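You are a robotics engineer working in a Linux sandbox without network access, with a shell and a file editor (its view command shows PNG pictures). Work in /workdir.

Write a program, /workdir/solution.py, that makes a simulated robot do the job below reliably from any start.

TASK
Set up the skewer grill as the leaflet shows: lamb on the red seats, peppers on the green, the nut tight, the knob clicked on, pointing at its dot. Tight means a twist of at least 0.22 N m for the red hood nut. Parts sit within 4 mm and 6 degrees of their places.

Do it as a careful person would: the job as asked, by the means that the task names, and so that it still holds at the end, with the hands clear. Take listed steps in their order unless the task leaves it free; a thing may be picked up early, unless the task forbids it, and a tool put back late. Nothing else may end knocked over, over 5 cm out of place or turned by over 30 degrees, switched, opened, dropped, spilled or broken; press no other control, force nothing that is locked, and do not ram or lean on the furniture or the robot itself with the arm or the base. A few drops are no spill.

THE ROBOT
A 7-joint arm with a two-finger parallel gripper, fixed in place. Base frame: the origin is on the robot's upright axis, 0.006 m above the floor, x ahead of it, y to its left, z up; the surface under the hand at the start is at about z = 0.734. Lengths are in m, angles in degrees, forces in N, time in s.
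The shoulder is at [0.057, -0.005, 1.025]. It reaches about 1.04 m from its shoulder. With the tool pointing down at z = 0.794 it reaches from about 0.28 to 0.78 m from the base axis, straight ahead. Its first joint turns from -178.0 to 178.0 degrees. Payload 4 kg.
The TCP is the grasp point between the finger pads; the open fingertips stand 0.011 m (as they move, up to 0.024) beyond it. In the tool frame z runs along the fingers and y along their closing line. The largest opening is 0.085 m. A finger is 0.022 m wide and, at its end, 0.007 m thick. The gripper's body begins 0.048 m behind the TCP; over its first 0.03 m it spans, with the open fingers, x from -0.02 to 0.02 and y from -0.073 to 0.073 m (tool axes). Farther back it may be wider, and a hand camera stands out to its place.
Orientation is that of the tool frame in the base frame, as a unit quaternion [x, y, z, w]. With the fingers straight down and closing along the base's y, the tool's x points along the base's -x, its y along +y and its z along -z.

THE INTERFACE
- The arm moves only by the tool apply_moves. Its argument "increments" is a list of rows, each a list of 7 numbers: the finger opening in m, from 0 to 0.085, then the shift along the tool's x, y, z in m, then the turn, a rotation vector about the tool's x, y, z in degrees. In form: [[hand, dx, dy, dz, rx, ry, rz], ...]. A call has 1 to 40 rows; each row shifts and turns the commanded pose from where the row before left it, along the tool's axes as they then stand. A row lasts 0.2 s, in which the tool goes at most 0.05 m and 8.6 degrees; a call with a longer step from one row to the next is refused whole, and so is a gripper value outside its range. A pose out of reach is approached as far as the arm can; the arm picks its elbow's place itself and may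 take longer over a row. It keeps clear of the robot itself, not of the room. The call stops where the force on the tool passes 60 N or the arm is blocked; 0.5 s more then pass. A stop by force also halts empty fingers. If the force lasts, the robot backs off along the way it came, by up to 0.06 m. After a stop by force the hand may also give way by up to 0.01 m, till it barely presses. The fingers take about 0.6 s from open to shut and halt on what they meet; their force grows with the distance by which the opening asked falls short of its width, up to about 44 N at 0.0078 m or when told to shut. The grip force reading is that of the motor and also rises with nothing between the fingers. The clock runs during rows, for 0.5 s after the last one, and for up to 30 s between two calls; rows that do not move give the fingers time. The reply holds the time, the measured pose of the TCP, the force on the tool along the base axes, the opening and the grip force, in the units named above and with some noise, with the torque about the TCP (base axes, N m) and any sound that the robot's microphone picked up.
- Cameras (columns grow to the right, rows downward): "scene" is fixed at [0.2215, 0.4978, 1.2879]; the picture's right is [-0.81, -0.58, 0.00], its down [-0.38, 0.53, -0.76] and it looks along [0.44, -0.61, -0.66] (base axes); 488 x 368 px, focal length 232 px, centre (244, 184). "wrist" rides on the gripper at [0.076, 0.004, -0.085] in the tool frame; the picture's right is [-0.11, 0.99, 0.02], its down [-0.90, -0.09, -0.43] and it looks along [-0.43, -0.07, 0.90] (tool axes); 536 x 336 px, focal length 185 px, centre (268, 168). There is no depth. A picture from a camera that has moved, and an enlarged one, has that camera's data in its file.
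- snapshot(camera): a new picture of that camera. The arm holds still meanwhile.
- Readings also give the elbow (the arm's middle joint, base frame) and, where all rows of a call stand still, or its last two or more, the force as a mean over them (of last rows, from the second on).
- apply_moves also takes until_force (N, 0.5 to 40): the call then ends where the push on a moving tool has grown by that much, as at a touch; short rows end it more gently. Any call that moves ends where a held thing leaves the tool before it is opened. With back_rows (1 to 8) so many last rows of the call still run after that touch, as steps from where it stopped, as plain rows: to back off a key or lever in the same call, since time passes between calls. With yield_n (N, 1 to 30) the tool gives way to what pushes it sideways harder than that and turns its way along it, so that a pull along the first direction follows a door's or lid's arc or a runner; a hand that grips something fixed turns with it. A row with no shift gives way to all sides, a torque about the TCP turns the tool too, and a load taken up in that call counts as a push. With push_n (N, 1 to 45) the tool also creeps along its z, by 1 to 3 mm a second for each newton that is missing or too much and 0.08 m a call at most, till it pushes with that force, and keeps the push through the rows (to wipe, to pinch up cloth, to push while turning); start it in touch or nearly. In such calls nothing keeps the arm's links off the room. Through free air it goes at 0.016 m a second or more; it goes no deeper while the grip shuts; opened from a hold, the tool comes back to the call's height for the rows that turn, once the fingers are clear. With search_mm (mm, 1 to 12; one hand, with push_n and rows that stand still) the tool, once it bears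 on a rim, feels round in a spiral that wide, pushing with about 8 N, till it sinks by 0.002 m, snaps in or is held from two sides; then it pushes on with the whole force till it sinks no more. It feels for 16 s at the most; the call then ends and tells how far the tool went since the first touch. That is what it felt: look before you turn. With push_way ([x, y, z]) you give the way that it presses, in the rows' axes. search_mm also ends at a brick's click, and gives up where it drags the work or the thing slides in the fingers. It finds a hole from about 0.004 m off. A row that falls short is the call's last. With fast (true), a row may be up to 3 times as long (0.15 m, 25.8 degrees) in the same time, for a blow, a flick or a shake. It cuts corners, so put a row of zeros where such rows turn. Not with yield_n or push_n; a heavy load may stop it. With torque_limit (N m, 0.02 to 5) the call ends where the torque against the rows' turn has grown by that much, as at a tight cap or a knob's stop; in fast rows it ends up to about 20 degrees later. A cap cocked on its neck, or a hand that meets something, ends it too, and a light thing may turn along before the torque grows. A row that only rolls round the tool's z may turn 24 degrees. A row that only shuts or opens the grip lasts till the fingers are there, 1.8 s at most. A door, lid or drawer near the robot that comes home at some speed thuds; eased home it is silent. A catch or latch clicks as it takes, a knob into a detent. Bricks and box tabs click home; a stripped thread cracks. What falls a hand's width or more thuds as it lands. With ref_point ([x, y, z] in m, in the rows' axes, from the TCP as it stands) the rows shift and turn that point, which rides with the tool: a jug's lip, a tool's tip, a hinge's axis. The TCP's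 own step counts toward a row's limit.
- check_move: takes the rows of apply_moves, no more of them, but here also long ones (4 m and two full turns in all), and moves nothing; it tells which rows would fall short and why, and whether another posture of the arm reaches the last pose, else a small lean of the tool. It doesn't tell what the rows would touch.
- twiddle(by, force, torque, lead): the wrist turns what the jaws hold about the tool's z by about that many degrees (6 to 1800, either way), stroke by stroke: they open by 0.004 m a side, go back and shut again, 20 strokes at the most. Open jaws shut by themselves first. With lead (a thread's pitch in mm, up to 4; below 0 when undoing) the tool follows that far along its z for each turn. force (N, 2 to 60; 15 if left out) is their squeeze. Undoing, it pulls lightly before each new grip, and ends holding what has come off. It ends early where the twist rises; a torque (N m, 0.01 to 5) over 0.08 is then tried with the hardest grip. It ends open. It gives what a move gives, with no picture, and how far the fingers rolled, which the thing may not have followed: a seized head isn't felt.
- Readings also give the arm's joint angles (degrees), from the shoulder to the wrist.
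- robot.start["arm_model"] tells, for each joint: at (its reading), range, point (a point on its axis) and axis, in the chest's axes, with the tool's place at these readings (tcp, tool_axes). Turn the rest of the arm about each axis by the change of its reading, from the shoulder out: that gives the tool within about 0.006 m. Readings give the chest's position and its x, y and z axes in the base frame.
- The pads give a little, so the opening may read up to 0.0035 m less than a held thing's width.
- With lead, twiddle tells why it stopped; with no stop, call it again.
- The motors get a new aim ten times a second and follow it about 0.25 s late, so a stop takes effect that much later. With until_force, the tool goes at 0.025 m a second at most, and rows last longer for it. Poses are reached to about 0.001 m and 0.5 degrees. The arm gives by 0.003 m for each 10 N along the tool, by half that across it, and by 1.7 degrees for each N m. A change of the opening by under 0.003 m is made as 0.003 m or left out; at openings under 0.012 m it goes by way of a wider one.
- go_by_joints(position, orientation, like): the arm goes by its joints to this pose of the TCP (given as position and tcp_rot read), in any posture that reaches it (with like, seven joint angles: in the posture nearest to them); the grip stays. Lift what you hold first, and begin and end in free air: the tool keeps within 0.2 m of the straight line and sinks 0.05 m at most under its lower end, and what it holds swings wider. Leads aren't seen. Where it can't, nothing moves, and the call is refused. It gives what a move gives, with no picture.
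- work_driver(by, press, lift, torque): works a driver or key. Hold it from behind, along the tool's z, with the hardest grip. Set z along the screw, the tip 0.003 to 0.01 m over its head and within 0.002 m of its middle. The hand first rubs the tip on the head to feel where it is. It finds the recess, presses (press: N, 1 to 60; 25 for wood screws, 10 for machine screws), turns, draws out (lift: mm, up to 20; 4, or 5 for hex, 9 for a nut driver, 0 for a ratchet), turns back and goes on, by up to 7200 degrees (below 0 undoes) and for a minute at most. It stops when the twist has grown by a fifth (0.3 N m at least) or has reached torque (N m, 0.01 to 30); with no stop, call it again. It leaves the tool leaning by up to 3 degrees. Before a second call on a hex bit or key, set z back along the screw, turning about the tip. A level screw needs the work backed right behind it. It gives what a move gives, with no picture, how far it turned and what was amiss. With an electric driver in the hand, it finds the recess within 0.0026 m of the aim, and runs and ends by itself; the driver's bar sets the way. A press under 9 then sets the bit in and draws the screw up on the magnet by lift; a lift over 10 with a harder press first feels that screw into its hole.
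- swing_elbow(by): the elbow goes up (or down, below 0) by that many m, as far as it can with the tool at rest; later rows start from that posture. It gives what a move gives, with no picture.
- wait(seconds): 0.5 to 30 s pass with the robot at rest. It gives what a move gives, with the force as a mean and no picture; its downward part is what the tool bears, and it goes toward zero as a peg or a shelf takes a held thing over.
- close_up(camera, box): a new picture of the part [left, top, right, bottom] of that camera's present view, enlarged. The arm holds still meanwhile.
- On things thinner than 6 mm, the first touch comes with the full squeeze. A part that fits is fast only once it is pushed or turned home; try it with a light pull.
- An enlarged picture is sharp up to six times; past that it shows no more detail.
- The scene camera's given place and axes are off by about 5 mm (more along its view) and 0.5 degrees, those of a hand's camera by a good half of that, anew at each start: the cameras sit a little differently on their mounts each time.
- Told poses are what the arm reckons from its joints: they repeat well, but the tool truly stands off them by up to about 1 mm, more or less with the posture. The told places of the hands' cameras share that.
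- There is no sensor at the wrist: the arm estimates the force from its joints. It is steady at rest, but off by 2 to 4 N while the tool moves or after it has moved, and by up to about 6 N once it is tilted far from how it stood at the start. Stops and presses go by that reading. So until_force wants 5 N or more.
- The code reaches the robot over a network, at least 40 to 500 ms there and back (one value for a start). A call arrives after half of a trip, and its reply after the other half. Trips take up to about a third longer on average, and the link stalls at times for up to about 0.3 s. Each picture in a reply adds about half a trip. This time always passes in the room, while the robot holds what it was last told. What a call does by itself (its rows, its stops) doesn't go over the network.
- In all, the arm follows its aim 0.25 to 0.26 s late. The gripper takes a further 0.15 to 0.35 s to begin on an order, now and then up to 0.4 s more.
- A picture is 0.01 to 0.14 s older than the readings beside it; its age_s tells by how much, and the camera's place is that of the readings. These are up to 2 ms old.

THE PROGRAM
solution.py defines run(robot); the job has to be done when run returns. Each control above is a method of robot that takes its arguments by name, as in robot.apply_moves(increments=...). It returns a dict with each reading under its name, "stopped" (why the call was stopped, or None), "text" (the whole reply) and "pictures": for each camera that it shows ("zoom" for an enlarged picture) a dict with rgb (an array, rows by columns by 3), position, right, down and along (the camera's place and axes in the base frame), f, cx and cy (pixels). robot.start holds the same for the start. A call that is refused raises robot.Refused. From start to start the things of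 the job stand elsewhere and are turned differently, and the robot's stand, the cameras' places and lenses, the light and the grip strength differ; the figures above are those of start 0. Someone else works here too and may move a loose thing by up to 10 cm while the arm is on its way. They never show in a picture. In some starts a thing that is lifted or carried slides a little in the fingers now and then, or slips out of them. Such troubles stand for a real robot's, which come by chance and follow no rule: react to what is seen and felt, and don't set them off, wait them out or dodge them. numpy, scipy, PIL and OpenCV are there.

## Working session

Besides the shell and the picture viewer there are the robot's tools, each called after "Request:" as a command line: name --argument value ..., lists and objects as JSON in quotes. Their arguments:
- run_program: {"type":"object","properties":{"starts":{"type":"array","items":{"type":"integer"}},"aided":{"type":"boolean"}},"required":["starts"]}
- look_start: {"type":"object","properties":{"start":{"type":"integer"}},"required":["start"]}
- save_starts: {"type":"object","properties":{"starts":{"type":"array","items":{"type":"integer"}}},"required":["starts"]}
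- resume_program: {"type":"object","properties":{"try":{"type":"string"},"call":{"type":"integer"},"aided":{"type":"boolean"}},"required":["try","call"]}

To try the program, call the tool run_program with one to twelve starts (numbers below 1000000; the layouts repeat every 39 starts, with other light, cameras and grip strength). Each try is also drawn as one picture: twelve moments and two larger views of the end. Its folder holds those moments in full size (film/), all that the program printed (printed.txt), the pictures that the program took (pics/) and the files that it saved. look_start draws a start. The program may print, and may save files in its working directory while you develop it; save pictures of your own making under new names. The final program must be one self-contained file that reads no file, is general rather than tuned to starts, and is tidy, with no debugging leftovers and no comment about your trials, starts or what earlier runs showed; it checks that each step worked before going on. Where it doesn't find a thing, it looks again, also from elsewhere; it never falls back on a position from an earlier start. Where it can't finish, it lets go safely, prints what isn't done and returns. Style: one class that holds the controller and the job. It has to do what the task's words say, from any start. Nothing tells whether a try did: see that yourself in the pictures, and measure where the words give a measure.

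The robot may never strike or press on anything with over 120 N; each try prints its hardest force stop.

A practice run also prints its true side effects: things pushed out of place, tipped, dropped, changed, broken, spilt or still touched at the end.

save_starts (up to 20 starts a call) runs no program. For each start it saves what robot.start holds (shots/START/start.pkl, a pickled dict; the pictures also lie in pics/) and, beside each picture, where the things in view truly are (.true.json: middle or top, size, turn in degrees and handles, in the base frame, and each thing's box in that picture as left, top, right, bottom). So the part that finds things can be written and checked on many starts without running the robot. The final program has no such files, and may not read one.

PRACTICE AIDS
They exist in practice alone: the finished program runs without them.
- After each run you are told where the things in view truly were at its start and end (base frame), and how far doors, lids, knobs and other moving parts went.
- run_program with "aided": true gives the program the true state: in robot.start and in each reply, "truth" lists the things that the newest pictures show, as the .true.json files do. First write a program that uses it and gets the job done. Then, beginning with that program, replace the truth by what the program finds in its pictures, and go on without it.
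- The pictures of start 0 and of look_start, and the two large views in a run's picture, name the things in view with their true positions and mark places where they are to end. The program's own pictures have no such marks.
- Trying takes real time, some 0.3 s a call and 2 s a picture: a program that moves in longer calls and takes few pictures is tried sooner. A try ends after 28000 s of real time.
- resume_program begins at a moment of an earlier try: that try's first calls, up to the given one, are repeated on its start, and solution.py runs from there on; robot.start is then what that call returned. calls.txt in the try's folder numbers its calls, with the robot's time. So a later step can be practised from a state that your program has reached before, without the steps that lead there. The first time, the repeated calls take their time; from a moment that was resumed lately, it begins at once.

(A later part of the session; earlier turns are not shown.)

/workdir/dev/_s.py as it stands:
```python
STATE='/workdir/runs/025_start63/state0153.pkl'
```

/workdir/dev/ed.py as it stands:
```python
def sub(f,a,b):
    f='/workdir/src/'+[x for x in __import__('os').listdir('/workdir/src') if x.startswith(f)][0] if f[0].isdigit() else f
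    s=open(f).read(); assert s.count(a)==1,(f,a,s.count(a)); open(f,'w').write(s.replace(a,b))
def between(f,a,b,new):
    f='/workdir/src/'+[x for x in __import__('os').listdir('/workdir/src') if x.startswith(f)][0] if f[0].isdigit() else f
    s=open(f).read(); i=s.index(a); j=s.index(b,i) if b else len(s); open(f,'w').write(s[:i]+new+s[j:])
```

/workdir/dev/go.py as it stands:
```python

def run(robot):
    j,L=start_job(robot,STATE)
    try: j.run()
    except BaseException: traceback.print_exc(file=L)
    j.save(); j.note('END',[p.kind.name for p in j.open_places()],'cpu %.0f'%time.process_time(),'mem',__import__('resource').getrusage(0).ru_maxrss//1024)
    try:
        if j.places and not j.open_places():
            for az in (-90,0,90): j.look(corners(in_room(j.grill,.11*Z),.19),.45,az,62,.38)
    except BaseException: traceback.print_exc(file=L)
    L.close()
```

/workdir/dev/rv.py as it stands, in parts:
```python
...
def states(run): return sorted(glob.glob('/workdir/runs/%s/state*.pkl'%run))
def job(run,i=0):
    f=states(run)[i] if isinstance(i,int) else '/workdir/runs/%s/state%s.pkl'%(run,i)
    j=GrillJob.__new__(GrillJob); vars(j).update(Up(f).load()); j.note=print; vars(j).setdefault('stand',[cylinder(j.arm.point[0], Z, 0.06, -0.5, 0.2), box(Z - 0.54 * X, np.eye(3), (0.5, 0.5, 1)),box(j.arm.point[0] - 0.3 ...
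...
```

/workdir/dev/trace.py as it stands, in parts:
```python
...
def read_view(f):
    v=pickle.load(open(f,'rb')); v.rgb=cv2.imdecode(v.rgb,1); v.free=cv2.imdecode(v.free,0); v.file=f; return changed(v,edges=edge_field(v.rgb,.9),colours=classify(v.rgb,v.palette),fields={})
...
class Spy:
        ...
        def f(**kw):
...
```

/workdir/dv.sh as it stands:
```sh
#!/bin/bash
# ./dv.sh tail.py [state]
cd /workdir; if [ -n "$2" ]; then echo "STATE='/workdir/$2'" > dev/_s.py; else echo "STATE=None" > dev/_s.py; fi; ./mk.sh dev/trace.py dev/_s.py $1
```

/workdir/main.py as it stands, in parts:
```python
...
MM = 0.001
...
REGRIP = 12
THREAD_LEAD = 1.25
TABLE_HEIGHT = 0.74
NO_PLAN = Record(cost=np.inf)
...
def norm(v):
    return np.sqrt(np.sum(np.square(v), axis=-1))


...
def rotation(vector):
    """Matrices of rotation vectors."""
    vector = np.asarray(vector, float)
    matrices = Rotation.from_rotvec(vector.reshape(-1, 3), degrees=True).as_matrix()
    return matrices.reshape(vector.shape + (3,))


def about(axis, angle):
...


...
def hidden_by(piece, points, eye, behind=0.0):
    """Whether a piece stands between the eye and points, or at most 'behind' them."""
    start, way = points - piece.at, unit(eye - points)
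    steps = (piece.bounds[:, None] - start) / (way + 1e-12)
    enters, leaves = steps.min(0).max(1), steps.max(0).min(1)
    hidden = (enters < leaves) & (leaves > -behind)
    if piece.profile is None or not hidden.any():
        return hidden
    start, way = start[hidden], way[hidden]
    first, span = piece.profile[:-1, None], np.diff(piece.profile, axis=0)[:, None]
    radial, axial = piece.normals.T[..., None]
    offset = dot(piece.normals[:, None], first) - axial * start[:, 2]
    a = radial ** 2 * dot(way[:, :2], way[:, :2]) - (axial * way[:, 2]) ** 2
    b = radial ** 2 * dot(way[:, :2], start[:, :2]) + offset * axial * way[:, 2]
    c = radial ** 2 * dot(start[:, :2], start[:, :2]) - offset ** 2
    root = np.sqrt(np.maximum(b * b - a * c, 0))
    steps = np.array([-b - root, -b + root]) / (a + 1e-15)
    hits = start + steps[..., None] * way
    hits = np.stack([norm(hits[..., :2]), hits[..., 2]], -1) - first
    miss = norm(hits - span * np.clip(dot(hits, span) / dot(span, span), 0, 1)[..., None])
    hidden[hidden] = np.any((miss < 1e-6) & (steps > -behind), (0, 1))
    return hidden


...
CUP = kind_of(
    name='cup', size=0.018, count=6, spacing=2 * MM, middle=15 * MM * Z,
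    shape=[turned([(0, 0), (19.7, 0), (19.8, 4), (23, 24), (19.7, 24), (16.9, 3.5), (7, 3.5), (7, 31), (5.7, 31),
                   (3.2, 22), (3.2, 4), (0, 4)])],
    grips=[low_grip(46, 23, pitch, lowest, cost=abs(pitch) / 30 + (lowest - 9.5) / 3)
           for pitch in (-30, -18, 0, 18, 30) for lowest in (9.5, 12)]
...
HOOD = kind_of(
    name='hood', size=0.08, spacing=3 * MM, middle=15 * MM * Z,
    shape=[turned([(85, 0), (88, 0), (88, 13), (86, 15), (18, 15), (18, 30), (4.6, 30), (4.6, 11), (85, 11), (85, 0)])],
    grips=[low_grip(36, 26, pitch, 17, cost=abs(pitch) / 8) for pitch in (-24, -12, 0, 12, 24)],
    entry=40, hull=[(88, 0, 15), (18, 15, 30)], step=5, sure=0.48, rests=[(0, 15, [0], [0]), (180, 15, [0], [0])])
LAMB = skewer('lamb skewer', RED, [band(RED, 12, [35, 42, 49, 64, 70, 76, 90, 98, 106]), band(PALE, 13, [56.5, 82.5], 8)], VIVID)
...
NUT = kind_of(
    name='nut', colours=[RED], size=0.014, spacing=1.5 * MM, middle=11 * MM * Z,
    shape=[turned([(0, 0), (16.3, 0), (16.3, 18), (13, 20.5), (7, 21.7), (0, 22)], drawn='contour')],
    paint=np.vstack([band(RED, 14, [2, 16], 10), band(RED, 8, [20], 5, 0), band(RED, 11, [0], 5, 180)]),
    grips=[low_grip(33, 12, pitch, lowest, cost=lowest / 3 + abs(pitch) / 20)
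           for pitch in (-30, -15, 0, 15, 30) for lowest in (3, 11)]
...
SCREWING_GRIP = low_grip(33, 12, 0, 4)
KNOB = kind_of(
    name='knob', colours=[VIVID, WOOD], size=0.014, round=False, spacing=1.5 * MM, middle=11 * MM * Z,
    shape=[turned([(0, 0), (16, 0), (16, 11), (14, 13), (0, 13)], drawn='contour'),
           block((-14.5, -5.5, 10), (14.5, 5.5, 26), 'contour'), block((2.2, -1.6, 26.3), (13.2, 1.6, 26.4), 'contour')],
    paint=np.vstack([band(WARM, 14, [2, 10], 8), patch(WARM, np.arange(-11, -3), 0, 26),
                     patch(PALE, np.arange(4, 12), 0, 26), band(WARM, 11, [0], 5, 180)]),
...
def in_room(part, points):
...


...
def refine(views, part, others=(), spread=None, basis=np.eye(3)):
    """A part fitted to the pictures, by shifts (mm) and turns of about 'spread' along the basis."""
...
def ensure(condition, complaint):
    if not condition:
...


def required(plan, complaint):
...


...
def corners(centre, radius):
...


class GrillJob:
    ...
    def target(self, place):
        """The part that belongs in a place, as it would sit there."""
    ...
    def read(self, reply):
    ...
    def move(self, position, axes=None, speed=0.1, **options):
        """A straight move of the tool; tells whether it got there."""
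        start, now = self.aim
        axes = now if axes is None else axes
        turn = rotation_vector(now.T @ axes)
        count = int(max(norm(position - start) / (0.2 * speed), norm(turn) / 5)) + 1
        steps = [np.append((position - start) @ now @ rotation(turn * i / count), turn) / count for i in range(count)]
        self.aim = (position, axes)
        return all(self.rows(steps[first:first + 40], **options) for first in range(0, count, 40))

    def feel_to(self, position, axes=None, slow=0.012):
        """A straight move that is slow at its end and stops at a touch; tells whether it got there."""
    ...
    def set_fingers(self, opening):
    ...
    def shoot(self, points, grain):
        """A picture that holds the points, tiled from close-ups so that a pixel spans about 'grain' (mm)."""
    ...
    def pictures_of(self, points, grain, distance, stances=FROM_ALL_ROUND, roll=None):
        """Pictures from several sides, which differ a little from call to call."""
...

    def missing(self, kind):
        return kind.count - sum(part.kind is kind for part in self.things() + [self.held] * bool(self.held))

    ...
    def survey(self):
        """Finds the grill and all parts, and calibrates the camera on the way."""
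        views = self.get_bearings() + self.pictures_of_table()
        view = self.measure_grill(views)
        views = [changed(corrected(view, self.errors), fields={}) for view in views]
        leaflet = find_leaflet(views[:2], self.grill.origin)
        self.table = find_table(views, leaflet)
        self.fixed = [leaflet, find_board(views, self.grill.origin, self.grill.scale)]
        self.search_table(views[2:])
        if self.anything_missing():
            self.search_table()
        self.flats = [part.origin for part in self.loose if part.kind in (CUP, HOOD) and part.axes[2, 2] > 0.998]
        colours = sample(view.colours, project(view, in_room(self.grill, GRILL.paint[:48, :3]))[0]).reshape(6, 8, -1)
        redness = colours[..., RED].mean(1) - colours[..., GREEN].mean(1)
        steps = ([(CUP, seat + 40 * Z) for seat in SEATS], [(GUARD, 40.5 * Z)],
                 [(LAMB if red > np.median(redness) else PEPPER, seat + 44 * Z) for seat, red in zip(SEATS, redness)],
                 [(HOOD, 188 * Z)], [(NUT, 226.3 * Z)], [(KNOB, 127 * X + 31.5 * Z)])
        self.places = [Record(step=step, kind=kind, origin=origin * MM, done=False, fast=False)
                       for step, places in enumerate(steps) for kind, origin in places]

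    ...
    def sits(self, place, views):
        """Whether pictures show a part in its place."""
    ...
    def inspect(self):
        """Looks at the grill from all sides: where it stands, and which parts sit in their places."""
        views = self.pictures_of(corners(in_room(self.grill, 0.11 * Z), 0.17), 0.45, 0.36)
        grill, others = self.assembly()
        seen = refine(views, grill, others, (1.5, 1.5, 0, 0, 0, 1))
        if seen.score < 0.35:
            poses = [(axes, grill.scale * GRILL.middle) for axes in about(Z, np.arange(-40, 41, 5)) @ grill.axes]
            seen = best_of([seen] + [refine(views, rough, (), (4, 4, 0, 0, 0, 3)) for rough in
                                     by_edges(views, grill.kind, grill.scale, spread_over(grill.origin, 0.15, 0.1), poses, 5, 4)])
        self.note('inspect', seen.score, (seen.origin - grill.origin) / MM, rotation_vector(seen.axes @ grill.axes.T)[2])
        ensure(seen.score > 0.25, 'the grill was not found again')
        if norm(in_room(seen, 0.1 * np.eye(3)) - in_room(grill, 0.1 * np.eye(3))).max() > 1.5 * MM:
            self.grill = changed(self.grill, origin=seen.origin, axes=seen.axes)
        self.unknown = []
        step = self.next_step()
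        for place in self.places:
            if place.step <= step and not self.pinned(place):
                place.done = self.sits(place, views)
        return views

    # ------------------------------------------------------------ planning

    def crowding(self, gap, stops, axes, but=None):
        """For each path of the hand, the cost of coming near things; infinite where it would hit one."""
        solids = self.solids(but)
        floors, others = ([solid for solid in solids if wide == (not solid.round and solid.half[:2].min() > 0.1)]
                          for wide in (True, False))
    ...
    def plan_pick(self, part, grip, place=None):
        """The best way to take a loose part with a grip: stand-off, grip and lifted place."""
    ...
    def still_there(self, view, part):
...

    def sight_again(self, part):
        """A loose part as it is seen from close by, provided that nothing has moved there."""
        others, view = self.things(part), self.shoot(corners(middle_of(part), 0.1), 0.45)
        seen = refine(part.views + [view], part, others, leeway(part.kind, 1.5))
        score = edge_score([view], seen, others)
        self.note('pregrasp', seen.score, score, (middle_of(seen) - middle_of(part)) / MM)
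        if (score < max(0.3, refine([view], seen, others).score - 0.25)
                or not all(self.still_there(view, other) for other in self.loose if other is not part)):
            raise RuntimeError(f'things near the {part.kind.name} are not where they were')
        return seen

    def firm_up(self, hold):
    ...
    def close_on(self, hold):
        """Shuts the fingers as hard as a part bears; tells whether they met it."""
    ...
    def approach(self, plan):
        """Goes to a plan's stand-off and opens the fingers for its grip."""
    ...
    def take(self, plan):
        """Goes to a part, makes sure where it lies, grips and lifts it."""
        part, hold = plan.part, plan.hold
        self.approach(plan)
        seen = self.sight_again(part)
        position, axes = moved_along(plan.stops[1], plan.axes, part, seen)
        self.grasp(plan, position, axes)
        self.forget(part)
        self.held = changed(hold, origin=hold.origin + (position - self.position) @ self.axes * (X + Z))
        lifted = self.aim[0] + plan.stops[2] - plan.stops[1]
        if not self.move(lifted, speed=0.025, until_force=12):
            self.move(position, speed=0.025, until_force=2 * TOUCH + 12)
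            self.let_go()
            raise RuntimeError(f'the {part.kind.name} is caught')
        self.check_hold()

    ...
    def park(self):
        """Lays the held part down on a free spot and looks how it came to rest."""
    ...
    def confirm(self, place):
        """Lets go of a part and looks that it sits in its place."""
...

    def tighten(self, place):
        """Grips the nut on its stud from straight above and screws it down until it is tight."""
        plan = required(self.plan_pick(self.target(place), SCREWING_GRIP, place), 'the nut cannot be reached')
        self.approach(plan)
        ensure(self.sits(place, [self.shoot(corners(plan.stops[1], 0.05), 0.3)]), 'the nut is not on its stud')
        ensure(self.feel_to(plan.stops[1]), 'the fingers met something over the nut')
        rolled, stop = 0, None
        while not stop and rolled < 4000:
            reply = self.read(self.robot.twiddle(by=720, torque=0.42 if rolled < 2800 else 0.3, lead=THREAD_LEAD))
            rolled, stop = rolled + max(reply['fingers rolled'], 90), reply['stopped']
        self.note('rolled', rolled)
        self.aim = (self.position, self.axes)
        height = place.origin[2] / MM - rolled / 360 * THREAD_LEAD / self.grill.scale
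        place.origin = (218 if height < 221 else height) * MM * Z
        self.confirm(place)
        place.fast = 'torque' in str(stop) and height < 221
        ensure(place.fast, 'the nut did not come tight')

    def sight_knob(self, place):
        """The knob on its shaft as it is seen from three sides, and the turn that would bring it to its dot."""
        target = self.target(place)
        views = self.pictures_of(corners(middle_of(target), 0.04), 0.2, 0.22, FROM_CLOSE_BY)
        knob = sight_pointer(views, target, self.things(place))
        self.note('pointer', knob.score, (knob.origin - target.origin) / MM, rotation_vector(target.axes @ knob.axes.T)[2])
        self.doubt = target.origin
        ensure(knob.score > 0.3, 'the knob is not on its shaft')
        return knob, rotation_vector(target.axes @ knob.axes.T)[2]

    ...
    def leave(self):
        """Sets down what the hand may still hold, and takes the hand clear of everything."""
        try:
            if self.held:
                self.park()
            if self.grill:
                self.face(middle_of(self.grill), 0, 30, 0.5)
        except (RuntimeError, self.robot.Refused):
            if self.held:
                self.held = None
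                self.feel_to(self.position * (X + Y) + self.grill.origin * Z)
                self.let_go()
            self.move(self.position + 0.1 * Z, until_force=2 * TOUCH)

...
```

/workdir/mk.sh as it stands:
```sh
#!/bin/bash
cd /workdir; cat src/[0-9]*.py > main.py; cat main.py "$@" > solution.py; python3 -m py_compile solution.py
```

View /workdir/v/a.png

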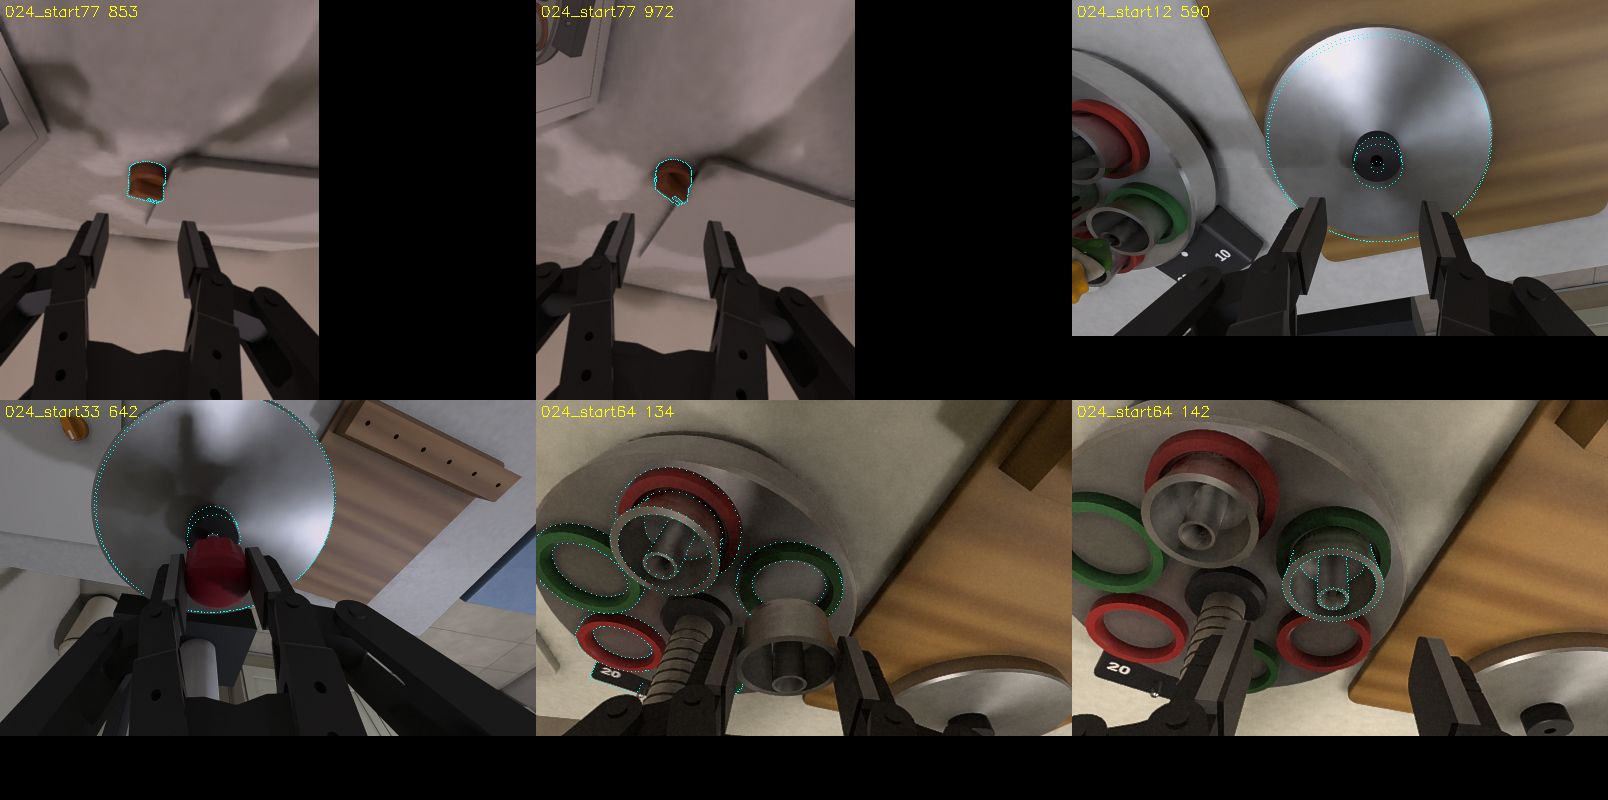

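```bash
cd /workdir && cat > /tmp/e.py <<'E'
exec(open('/workdir/dev/ed.py').read())
sub('30','hidden = (enters < leaves) & (leaves > -behind)','hidden = (enters < np.minimum(leaves, norm(eye - points))) & (leaves > -behind)')
sub('60','[(HOOD, 188 * Z)]','[(HOOD, 189.7 * Z)]')
sub('35','entry=40, hull=[(88','entry=38.5, hull=[(88')
sub('50','''        count = int(max(norm(position - start) / (0.2 * speed), norm(turn) / 5)) + 1
        steps = [np.append((position - start) @ now @ rotation(turn * i / count), turn) / count for i in range(count)]
''','''        count = int(max(norm(position - start) / (0.2 * speed), norm(turn) / 7.6)) + 1
        steps, reached = [], start
        for i, goal in enumerate(np.linspace(start, position, count + 1)[1:]):
            tool = now @ rotation(turn * i / count)
            shift = np.round((goal - reached) @ tool, 4)  # the robot takes whole tenths of a millimetre
            steps.append(np.append(shift, turn / count))
            reached = reached + tool @ shift
''')
between('70','    def tighten(self, place):','    def sight_knob(','''    def quarter_turn(self, plan, position):
        """One stroke on the nut; tells whether the twist of a tight nut ended it."""
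        self.move(position, plan.axes @ about(Z, -45))
        ensure(self.close_on(plan.hold), 'the nut is not between the fingers')
        self.move(position - THREAD_LEAD / 4 * Z, plan.axes @ about(Z, 45), torque_limit=TIGHT)
        return 'torque' in str(self.reply['stopped'])

    def tighten(self, place):
        """Screws the nut down its stud from straight above, until the twist has ended two strokes in a row."""
        plan = required(self.plan_pick(self.target(place), SCREWING_GRIP, place), 'the nut cannot be reached')
        self.approach(plan)
        ensure(self.sits(place, [self.shoot(corners(plan.stops[1], 0.05), 0.3)]), 'the nut is not on its stud')
        ensure(self.feel_to(plan.stops[1]), 'the fingers met something over the nut')
        offset, ends = plan.stops[1] - plan.part.origin, [False]
        while not all(ends[-2:]):
            ensure(len(ends) < 40, 'the nut did not come tight')
            position = self.target(place).origin + offset
            ends.append(self.quarter_turn(plan, position))
            offset = offset + (self.position - position) * (X + Y) / 3  # the grip draws the hand towards the stud
            place.origin = np.maximum(place.origin - THREAD_LEAD / 4 * Z, NUT_SEAT)
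            self.set_fingers(self.gap + 9 * MM)
        place.origin = NUT_SEAT
        self.confirm(place)
        place.fast = True

''')
sub('00','THREAD_LEAD = 1.25\n','THREAD_LEAD = 1.25 * MM\nTIGHT = 0.4\nNUT_SEAT = 218.8 * MM * Z\n')
sub('70','''        if (score < max(0.3, refine([view], seen, others).score - 0.25)
                or not all(self.still_there(view, other) for other in self.loose if other is not part)):
            raise RuntimeError(f'things near the {part.kind.name} are not where they were')
        return seen
''','''        if score < max(0.3, refine([view], seen, others).score - 0.25):
            self.failures.append((plan.stops[1], plan.axes))
            raise RuntimeError(f'the {part.kind.name} is not where it was')
        ensure(all(self.still_there(view, other) for other in self.loose if other is not part),
               f'things near the {part.kind.name} are not where they were')
        return seen
''')
sub('70','''    def sight_again(self, part):
        """A loose part as it is seen from close by, provided that nothing has moved there."""
''','''    def sight_again(self, plan):
        """A plan's loose part as it is seen from close by, provided that nothing has moved there."""
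        part = plan.part
''')
sub('70','seen = self.sight_again(part)','seen = self.sight_again(plan)')
E
python /tmp/e.py && ./mk.sh && cat > /tmp/k5.py <<'E'
exec(open('/workdir/dev/rv.py').read())
for run,n,st in (('024_start77',814,'0837'),('024_start77',884,'0908'),('024_start22',750,'0774'),('024_start22',804,'0828')):
    st=min((s for s in states(run) if int(s[-8:-4])>=n)); j=job(run,st[-8:-4]); j.note=lambda *a:print(a[1][:3],'%.2f/%.1f/%.1f'%(a[2],norm(a[3]),a[4]),end=' ')
    vs=[read_view(f) for f in [f for f in sorted(glob.glob('/workdir/runs/%s/view*.pkl'%run)) if int(f[-8:-4])<=n][-4:]]
    print([j.sits(p,vs) for p in j.places].count(False))
E
python /tmp/k5.py
```

```text
cup 0.58/1.2/1.0 cup 0.56/0.7/0.6 cup 0.60/1.2/0.4 cup 0.53/0.3/0.9 cup 0.26/2.0/0.1 cup 0.58/1.2/0.4 gua 0.17/0.8/0.2 pep 0.00/0.2/1.2 lam 0.00/0.3/1.1 pep 0.00/0.1/1.6 lam 0.00/0.6/3.6 pep 0.00/0.1/0.5 lam 0.00/0.3/2.3 hoo 0.55/2.1/0.1 nut 0.72/1.7/0.3 kno 0.12/3.9/0.5 9
cup 0.56/0.9/0.3 cup 0.60/1.8/1.0 cup 0.62/1.7/0.2 cup 0.55/0.9/1.3 cup 0.24/3.0/0.8 cup 0.56/1.2/0.8 gua 0.23/1.3/0.3 pep 0.00/0.3/0.7 lam 0.00/0.2/0.7 pep 0.00/0.4/4.2 lam 0.00/0.1/0.5 pep 0.00/0.1/0.3 lam 0.00/0.2/1.4 hoo 0.58/2.3/0.2 nut 0.71/1.6/0.2 kno 0.09/3.4/2.1 9
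cup 0.66/1.8/1.0 cup 0.63/0.9/0.6 cup 0.62/0.6/0.4 cup 0.70/1.0/0.7 cup 0.64/0.4/0.5 cup 0.66/0.8/0.3 gua 0.29/0.8/0.3 pep 0.00/0.4/2.2 lam 0.00/0.2/2.9 pep 0.00/0.1/0.7 lam 0.00/0.1/0.5 pep 0.00/0.3/1.1 lam 0.00/0.5/3.4 hoo 0.71/1.2/0.2 nut 0.78/0.8/1.1 kno 0.03/0.9/0.9 8
cup 0.62/1.5/0.5 cup 0.63/0.7/0.6 cup 0.61/1.0/0.3 cup 0.68/1.3/1.2 cup 0.67/1.3/0.9 cup 0.64/0.5/0.4 gua 0.42/1.1/0.1 pep 0.00/0.4/2.5 lam 0.00/0.5/4.1 pep 0.00/0.2/0.5 lam 0.00/0.1/0.6 pep 0.00/0.2/1.5 lam 0.00/0.2/1.7 hoo 0.72/1.4/0.2 nut 0.79/1.0/1.2 kno 0.05/2.0/2.1 7
```

```bash
cd /workdir && cat > /tmp/k5.py <<'E'
exec(open('/workdir/dev/rv.py').read())
for run in '024_start77 024_start12 024_start31 024_start33 024_start64 021_start17 022_start76'.split():
    j=job(run,-1); j.note=lambda *a:print(a[1][:3],'%.2f/%.1f/%.0f'%(a[2],norm(a[3]),a[4]),end=' '); j.places[-3].origin=.1897*Z
    vs=[read_view(f) for f in sorted(glob.glob('/workdir/runs/%s/view*.pkl'%run))[-3:]]
    print([j.sits(p,vs) for p in j.places].count(False))
E
python /tmp/k5.py
```

```text
cup 0.64/1.2/0 cup 0.69/1.2/1 cup 0.58/1.7/0 cup 0.55/1.0/1 cup 0.27/3.1/0 cup 0.60/0.9/0 gua 0.22/1.3/0 pep 0.55/1.8/4 lam 0.46/1.6/4 pep 0.53/0.7/4 lam 0.33/1.0/5 pep 0.25/0.7/3 lam 0.17/1.4/7 hoo 0.59/0.1/0 nut 0.71/1.8/1 kno 0.68/1.0/1 5
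cup 0.65/1.4/0 cup 0.62/1.6/0 cup 0.56/0.9/1 cup 0.60/1.2/1 cup 0.59/1.1/1 cup 0.61/0.8/1 gua 0.51/0.7/0 pep 0.59/1.5/4 lam 0.34/0.6/7 pep 0.62/0.7/3 lam 0.35/0.4/3 pep 0.51/0.7/3 lam 0.18/2.0/6 hoo 0.62/0.9/0 nut 0.74/1.0/1 kno 0.67/0.8/0 2
cup 0.49/1.1/0 cup 0.56/0.7/0 cup 0.52/0.9/1 cup 0.49/1.0/1 cup 0.54/0.9/1 cup 0.50/0.9/1 gua 0.26/2.5/1 pep 0.44/2.0/4 lam 0.41/0.7/3 pep 0.56/0.6/3 lam 0.17/1.0/5 pep 0.45/0.4/3 lam 0.41/0.7/4 hoo 0.50/0.7/0 nut 0.64/1.6/1 kno 0.62/1.4/1 2
cup 0.66/1.5/1 cup 0.65/2.3/0 cup 0.68/2.4/1 cup 0.61/1.3/0 cup 0.64/1.3/1 cup 0.62/1.6/1 gua 0.59/0.6/0 pep 0.57/1.6/3 lam 0.41/0.6/4 pep 0.49/0.4/2 lam 0.49/0.8/4 pep 0.69/1.4/3 lam 0.46/1.1/3 hoo 0.62/0.9/0 nut 0.58/1.1/0 kno 0.72/0.4/2 0
cup 0.63/1.6/1 cup 0.68/1.4/0 cup 0.61/1.8/1 cup 0.54/1.5/1 cup 0.61/0.7/1 cup 0.64/1.6/1 gua 0.35/1.7/0 pep 0.61/1.2/4 lam 0.49/1.3/4 pep 0.57/0.8/3 lam 0.03/0.3/2 pep 0.35/0.7/4 lam 0.21/0.9/5 hoo 0.65/1.4/0 nut 0.73/0.5/2 kno 0.64/1.0/1 2
cup 0.55/1.2/0 cup 0.56/1.7/1 cup 0.56/2.0/0 cup 0.57/1.6/0 cup 0.51/2.0/0 cup 0.53/1.4/1 gua 0.58/2.1/0 pep 0.46/1.8/4 lam 0.42/1.6/3 pep 0.49/0.5/2 lam 0.00/0.6/3 pep 0.38/0.8/4 lam 0.40/1.1/5 hoo 0.51/0.7/0 nut 0.59/2.2/1 kno 0.57/1.5/1 1
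cup 0.57/1.3/0 cup 0.66/1.3/1 cup 0.58/1.2/0 cup 0.60/1.3/1 cup 0.57/1.6/1 cup 0.56/1.4/1 gua 0.42/1.3/0 pep 0.63/2.2/4 lam 0.39/1.3/4 pep 0.55/0.9/2 lam 0.36/0.7/3 pep 0.51/1.1/3 lam 0.43/1.4/4 hoo 0.58/0.4/0 nut 0.61/1.6/2 kno 0.67/1.5/0 0
```

```bash
cd /workdir && cat > /tmp/e.py <<'E'
exec(open('/workdir/dev/ed.py').read())
sub('70','''        """Sets down what the hand may still hold, and takes the hand clear of everything."""
        try:
            if self.held:
                self.park()
            if self.grill:
''','''        """Sets down what the hand may still hold, looks the work over and takes the hand clear of it."""
        try:
            if self.held:
                self.park()
            if self.places:
                self.look_over()
''')
sub('60','''        views = self.pictures_of(corners(in_room(self.grill, 0.11 * Z), 0.17), 0.45, 0.36)
''','''        views = self.pictures_of_grill()
''')
sub('60','''    def missing(self, kind):''','''    def pictures_of_grill(self):
        return self.pictures_of(corners(in_room(self.grill, 0.11 * Z), 0.17), 0.45, 0.36)

    def missing(self, kind):''')
sub('60','''                place.done = self.sits(place, views)
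        return views
''','''                place.done = self.sits(place, views)

    def look_over(self):
        """Makes sure once more of the fitted parts that the hood does not hide."""
        views = self.pictures_of_grill()
        for place in self.places:
            if place.done and place.kind in (CUP, HOOD, NUT, KNOB):
                place.done = self.sits(place, views)
''')
E
python /tmp/e.py && ./dv.sh dev/go.py
```

```text
(no output)
```

Request:
run_program --starts '[61,116,60,42,45,5]'

```text
start 61: the program ran to its end; ended at 1457 s after 927 calls; force stops 0; side effects: none; picture: runs/027_start61/film.png
truly, at the start (base frame, m): skewer grill middle [0.414, 0.137, 0.856], turned -86.0 degrees; drip cup middle [0.312, 0.45, 0.773], turned 126.0 degrees; drip cup middle [0.288, 0.399, 0.773], turned 176.0 degrees; drip cup middle [0.308, 0.258, 0.773], turned 107.0 degrees; drip cup middle [0.414, 0.46, 0.773], turned 135.0 degrees; drip cup middle [0.396, 0.389, 0.773], turned 66.0 degrees; drip cup middle [0.41, 0.299, 0.773], turned -45.0 degrees; lamb skewer middle [0.642, -0.01, 0.764], turned -167.0 degrees; pepper skewer middle [0.588, -0.127, 0.829], turned -81.0 degrees; lamb skewer middle [0.574, -0.043, 0.829], turned -81.0 degrees; pepper skewer middle [0.736, -0.122, 0.764], turned -35.0 degrees; lamb skewer middle [0.579, -0.081, 0.829], turned -59.0 degrees; pepper skewer middle [0.666, -0.248, 0.765], turned 143.0 degrees; heater guard middle [0.572, 0.522, 0.81], turned -92.0 degrees; grill hood middle [0.424, -0.126, 0.772], turned -52.0 degrees; red hood nut middle [0.588, 0.423, 0.759], turned -18.0 degrees
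truly, at the end (base frame, m): skewer grill middle [0.414, 0.137, 0.856], turned -86.0 degrees; drip cup middle [0.388, 0.106, 0.801], turned 107.0 degrees; drip cup middle [0.435, 0.199, 0.801], turned 178.0 degrees; drip cup middle [0.385, 0.165, 0.801], turned -150.0 degrees; drip cup middle [0.443, 0.078, 0.801], turned -12.0 degrees; drip cup middle [0.492, 0.111, 0.801], turned 64.0 degrees; drip cup middle [0.489, 0.171, 0.801], turned -37.0 degrees; lamb skewer middle [0.383, 0.169, 0.861], turned -39.0 degrees; pepper skewer middle [0.495, 0.11, 0.861], turned -48.0 degrees; lamb skewer middle [0.491, 0.174, 0.861], turned -60.0 degrees; pepper skewer middle [0.388, 0.102, 0.861], turned 39.0 degrees; lamb skewer middle [0.443, 0.082, 0.861], turned -30.0 degrees; pepper skewer middle [0.434, 0.203, 0.861], turned -87.0 degrees; heater guard middle [0.438, 0.137, 0.848], turned -78.0 degrees; grill hood middle [0.438, 0.138, 0.94], turned -42.0 degrees; red hood nut middle [0.438, 0.138, 0.965], turned -95.0 degrees
The grill is set up.

start 116: the program ran to its end; ended at 1713 s after 1301 calls; force stops 0; side effects: none; picture: runs/027_start116/film.png
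truly, at the start (base frame, m): skewer grill middle [0.47, 0.253, 0.858], turned -88.0 degrees; drip cup middle [0.296, 0.549, 0.771], turned -18.0 degrees; drip cup middle [0.364, 0.486, 0.771], turned 24.0 degrees; drip cup middle [0.358, 0.393, 0.771], turned 28.0 degrees; drip cup middle [0.405, 0.594, 0.771], turned 156.0 degrees; drip cup middle [0.437, 0.505, 0.771], turned 12.0 degrees; drip cup middle [0.45, 0.44, 0.771], turned 117.0 degrees; lamb skewer middle [0.68, 0.128, 0.761], turned -168.0 degrees; pepper skewer middle [0.644, 0.001, 0.829], turned -65.0 degrees; lamb skewer middle [0.607, 0.083, 0.829], turned -47.0 degrees; pepper skewer middle [0.743, -0.052, 0.762], turned -172.0 degrees; lamb skewer middle [0.548, 0.015, 0.77], turned -145.0 degrees; pepper skewer middle [0.719, -0.091, 0.77], turned 12.0 degrees; heater guard middle [0.485, 0.597, 0.819], turned -125.0 degrees; grill hood middle [0.498, -0.138, 0.77], turned -75.0 degrees; red hood nut middle [0.623, 0.533, 0.756], turned -63.0 degrees
truly, at the end (base frame, m): skewer grill middle [0.47, 0.252, 0.858], turned -88.0 degrees; drip cup middle [0.439, 0.282, 0.8], turned 108.0 degrees; drip cup middle [0.493, 0.315, 0.8], turned 79.0 degrees; drip cup middle [0.442, 0.22, 0.8], turned 131.0 degrees; drip cup middle [0.497, 0.191, 0.8], turned -33.0 degrees; drip cup middle [0.55, 0.286, 0.8], turned 109.0 degrees; lamb skewer middle [0.443, 0.284, 0.862], turned -6.0 degrees; lamb skewer middle [0.546, 0.288, 0.862], turned -20.0 degrees; pepper skewer middle [0.441, 0.217, 0.862], turned -33.0 degrees; lamb skewer middle [0.498, 0.187, 0.862], turned -158.0 degrees; pepper skewer middle [0.498, 0.315, 0.862], turned -106.0 degrees; heater guard middle [0.496, 0.254, 0.849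], turned -129.0 degrees; grill hood middle [0.495, 0.253, 0.945], turned -69.0 degrees; red hood nut middle [0.496, 0.253, 0.971], turned 164.0 degrees; orange timer knob middle [0.607, 0.466, 0.758], turned 77.0 degrees
Mishap: the pepper skewer is not where it was.
Mishap: the skewer's point is out of sight.
Mishap: the knob was not gripped.
Mishap: the knob was not gripped.
Mishap: the knob was not gripped.
Mishap: the knob was not gripped.
Mishap: the knob was not gripped.
Mishap: the knob was not gripped.
Not done: knob

start 60: the program ran to its end; ended at 1523 s after 1065 calls; force stops 0; side effects: none; picture: runs/027_start60/film.png
truly, at the start (base frame, m): skewer grill middle [0.471, 0.186, 0.842], turned -57.0 degrees; drip cup middle [0.402, 0.55, 0.759], turned 160.0 degrees; drip cup middle [0.368, 0.485, 0.759], turned -31.0 degrees; drip cup middle [0.353, 0.408, 0.759], turned 55.0 degrees; drip cup middle [0.483, 0.549, 0.759], turned -40.0 degrees; drip cup middle [0.466, 0.493, 0.759], turned 157.0 degrees; drip cup middle [0.441, 0.377, 0.759], turned 118.0 degrees; lamb skewer middle [0.608, 0.146, 0.75], turned -29.0 degrees; pepper skewer middle [0.776, -0.047, 0.751], turned 18.0 degrees; lamb skewer middle [0.749, 0.072, 0.749], turned 48.0 degrees; pepper skewer middle [0.694, -0.078, 0.815], turned -69.0 degrees; lamb skewer middle [0.604, -0.001, 0.758], turned 13.0 degrees; pepper skewer middle [0.794, -0.147, 0.751], turned -176.0 degrees; heater guard middle [0.659, 0.522, 0.796], turned -39.0 degrees; grill hood middle [0.503, -0.134, 0.758], turned 67.0 degrees; red hood nut middle [0.518, 0.429, 0.755], turned -179.0 degrees
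truly, at the end (base frame, m): skewer grill middle [0.471, 0.186, 0.842], turned -57.0 degrees; drip cup middle [0.432, 0.196, 0.787], turned -22.0 degrees; drip cup middle [0.464, 0.146, 0.787], turned 153.0 degrees; drip cup middle [0.459, 0.249, 0.787], turned 171.0 degrees; drip cup middle [0.519, 0.253, 0.787], turned 21.0 degrees; drip cup middle [0.524, 0.149, 0.787], turned 144.0 degrees; drip cup middle [0.551, 0.203, 0.787], turned 129.0 degrees; lamb skewer middle [0.52, 0.15, 0.847], turned 37.0 degrees; pepper skewer middle [0.46, 0.254, 0.847], turned -75.0 degrees; lamb skewer middle [0.431, 0.2, 0.847], turned -3.0 degrees; pepper skewer middle [0.552, 0.208, 0.847], turned -62.0 degrees; lamb skewer middle [0.517, 0.256, 0.847], turned 23.0 degrees; pepper skewer middle [0.464, 0.141, 0.847], turned 102.0 degrees; heater guard middle [0.492, 0.199, 0.834], turned -93.0 degrees; grill hood middle [0.492, 0.199, 0.927], turned 65.0 degrees; red hood nut middle [0.491, 0.199, 0.951], turned 37.0 degrees
Mishap: the lamb skewer is not where it was.
Mishap: the lamb skewer slipped out of the fingers.
The grill is set up.

start 42: the program ran to its end; ended at 1667 s after 941 calls; force stops 0; side effects: none; picture: runs/027_start42/film.png
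truly, at the start (base frame, m): skewer grill middle [0.48, 0.154, 0.866], turned -88.0 degrees; drip cup middle [0.381, 0.481, 0.773], turned 160.0 degrees; drip cup middle [0.366, 0.411, 0.773], turned -96.0 degrees; drip cup middle [0.381, 0.315, 0.773], turned 19.0 degrees; drip cup middle [0.495, 0.5, 0.773], turned -23.0 degrees; drip cup middle [0.453, 0.397, 0.773], turned 111.0 degrees; drip cup middle [0.461, 0.301, 0.773], turned 19.0 degrees; lamb skewer middle [0.693, 0.01, 0.767], turned 168.0 degrees; pepper skewer middle [0.719, -0.028, 0.764], turned -5.0 degrees; lamb skewer middle [0.624, -0.023, 0.836], turned -95.0 degrees; pepper skewer middle [0.742, -0.182, 0.765], turned -156.0 degrees; lamb skewer middle [0.652, -0.068, 0.836], turned -44.0 degrees; pepper skewer middle [0.683, -0.204, 0.836], turned -79.0 degrees; heater guard middle [0.649, 0.535, 0.815], turned -150.0 degrees; grill hood middle [0.47, -0.194, 0.774], turned -88.0 degrees; red hood nut middle [0.608, 0.291, 0.768], turned -21.0 degrees
truly, at the end (base frame, m): skewer grill middle [0.48, 0.154, 0.866], turned -89.0 degrees; drip cup middle [0.565, 0.123, 0.805], turned 68.0 degrees; drip cup middle [0.448, 0.187, 0.805], turned 47.0 degrees; drip cup middle [0.508, 0.089, 0.805], turned -171.0 degrees; drip cup middle [0.563, 0.19, 0.805], turned -82.0 degrees; drip cup middle [0.505, 0.222, 0.805], turned 98.0 degrees; drip cup middle [0.45, 0.121, 0.805], turned 44.0 degrees; lamb skewer middle [0.447, 0.19, 0.871], turned 49.0 degrees; pepper skewer middle [0.505, 0.225, 0.871], turned -167.0 degrees; lamb skewer middle [0.563, 0.195, 0.871], turned -87.0 degrees; pepper skewer middle [0.451, 0.117, 0.871], turned -14.0 degrees; lamb skewer middle [0.509, 0.086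, 0.871], turned -18.0 degrees; pepper skewer middle [0.564, 0.119, 0.871], turned -35.0 degrees; heater guard middle [0.507, 0.156, 0.857], turned 154.0 degrees; grill hood middle [0.507, 0.155, 0.958], turned -74.0 degrees; red hood nut middle [0.507, 0.155, 0.985], turned -15.0 degrees
Mishap: the cup was not gripped.
The grill is set up.

start 45: the program ran to its end; ended at 1385 s after 849 calls; force stops 0; side effects: none; picture: runs/027_start45/film.png
truly, at the start (base frame, m): skewer grill middle [0.416, 0.297, 0.859], turned -87.0 degrees; drip cup middle [0.314, 0.667, 0.767], turned -59.0 degrees; drip cup middle [0.352, 0.581, 0.767], turned -168.0 degrees; drip cup middle [0.299, 0.516, 0.767], turned -150.0 degrees; drip cup middle [0.398, 0.649, 0.767], turned -179.0 degrees; drip cup middle [0.412, 0.545, 0.767], turned 172.0 degrees; drip cup middle [0.379, 0.488, 0.767], turned 85.0 degrees; lamb skewer middle [0.583, 0.153, 0.829], turned -83.0 degrees; pepper skewer middle [0.599, 0.015, 0.829], turned -83.0 degrees; lamb skewer middle [0.588, 0.107, 0.829], turned -83.0 degrees; pepper skewer middle [0.656, 0.001, 0.759], turned -22.0 degrees; lamb skewer middle [0.593, 0.061, 0.829], turned -83.0 degrees; pepper skewer middle [0.68, -0.108, 0.758], turned 163.0 degrees; heater guard middle [0.613, 0.753, 0.768], turned 165.0 degrees; grill hood middle [0.424, -0.034, 0.767], turned 138.0 degrees; red hood nut middle [0.487, 0.497, 0.763], turned -140.0 degrees
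truly, at the end (base frame, m): skewer grill middle [0.416, 0.297, 0.859], turned -87.0 degrees; drip cup middle [0.388, 0.263, 0.798], turned -70.0 degrees; drip cup middle [0.499, 0.334, 0.798], turned -156.0 degrees; drip cup middle [0.445, 0.233, 0.798], turned -119.0 degrees; drip cup middle [0.501, 0.269, 0.798], turned 175.0 degrees; lamb skewer middle [0.449, 0.234, 0.864], turned -55.0 degrees; lamb skewer middle [0.496, 0.335, 0.864], turned 136.0 degrees; pepper skewer middle [0.385, 0.266, 0.864], turned -14.0 degrees; lamb skewer middle [0.386, 0.332, 0.864], turned -54.0 degrees; pepper skewer middle [0.503, 0.264, 0.864], turned -165.0 degrees; heater guard middle [0.442, 0.299, 0.85], turned -69.0 degrees; grill hood middle [0.443, 0.299, 0.951], turned 139.0 degrees; red hood nut middle [0.443, 0.298, 0.978], turned -117.0 degrees; orange timer knob middle [0.312, 0.292, 0.786], turned -88.0 degrees; skewer board middle [0.466, 0.02, 0.761], turned -83.0 degrees; skewer grill leaflet middle [0.748, 0.387, 0.874], turned -91.0 degrees
The grill is set up.

start 5: the program ran to its end; ended at 1860 s after 1064 calls; force stops 0; side effects: none; picture: runs/027_start5/film.png
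truly, at the start (base frame, m): skewer grill middle [0.471, 0.228, 0.856], turned -64.0 degrees; drip cup middle [0.356, 0.566, 0.775], turned 42.0 degrees; drip cup middle [0.334, 0.463, 0.77], turned -95.0 degrees; drip cup middle [0.413, 0.394, 0.775], turned 55.0 degrees; drip cup middle [0.452, 0.598, 0.775], turned -148.0 degrees; drip cup middle [0.455, 0.486, 0.775], turned 177.0 degrees; drip cup middle [0.496, 0.438, 0.775], turned -113.0 degrees; lamb skewer middle [0.641, 0.055, 0.829], turned -97.0 degrees; pepper skewer middle [0.57, -0.075, 0.775], turned 148.0 degrees; lamb skewer middle [0.635, 0.013, 0.829], turned -125.0 degrees; pepper skewer middle [0.679, -0.159, 0.764], turned -19.0 degrees; lamb skewer middle [0.761, 0.0, 0.764], turned -8.0 degrees; pepper skewer middle [0.706, -0.17, 0.765], turned -27.0 degrees; heater guard middle [0.662, 0.546, 0.81], turned -143.0 degrees; grill hood middle [0.434, -0.11, 0.773], turned -69.0 degrees; red hood nut middle [0.658, 0.471, 0.76], turned -68.0 degrees
truly, at the end (base frame, m): skewer grill middle [0.471, 0.229, 0.856], turned -64.0 degrees; drip cup middle [0.434, 0.244, 0.801], turned -156.0 degrees; drip cup middle [0.459, 0.189, 0.801], turned -166.0 degrees; drip cup middle [0.553, 0.235, 0.801], turned 15.0 degrees; drip cup middle [0.466, 0.294, 0.801], turned -17.0 degrees; drip cup middle [0.52, 0.185, 0.801], turned 145.0 degrees; drip cup middle [0.526, 0.29, 0.801], turned -80.0 degrees; lamb skewer middle [0.523, 0.185, 0.861], turned -74.0 degrees; pepper skewer middle [0.55, 0.232, 0.861], turned 82.0 degrees; lamb skewer middle [0.529, 0.287, 0.861], turned -76.0 degrees; pepper skewer middle [0.468, 0.291, 0.861], turned -148.0 degrees; lamb skewer middle [0.434, 0.246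, 0.861], turned -25.0 degrees; pepper skewer middle [0.463, 0.186, 0.861], turned 111.0 degrees; heater guard middle [0.493, 0.239, 0.848], turned -109.0 degrees; grill hood middle [0.493, 0.24, 0.94], turned 17.0 degrees; red hood nut middle [0.493, 0.239, 0.964], turned 108.0 degrees
Mishap: the guard was not gripped.
Mishap: the pepper skewer is not where it was.
Mishap: the nut does not seem to sit in its place.
Mishap: the knob cannot be fitted as it is held.
The grill is set up.
```

```bash
cd /workdir && ls && wc -l src/*
```

```text
__pycache__
base.py
dev
dv.sh
lg
main.py
mk.sh
pics
runs
shots
solution.py
src
start0
tools.py
tx
v
    35 src/00_head.py
   249 src/10_geometry.py
   117 src/20_pictures.py
    89 src/30_shapes.py
   157 src/35_parts.py
    96 src/40_fit.py
   386 src/45_search.py
   291 src/50_arm.py
   180 src/60_survey.py
   121 src/65_plan.py
   324 src/70_job.py
  2045 total
```

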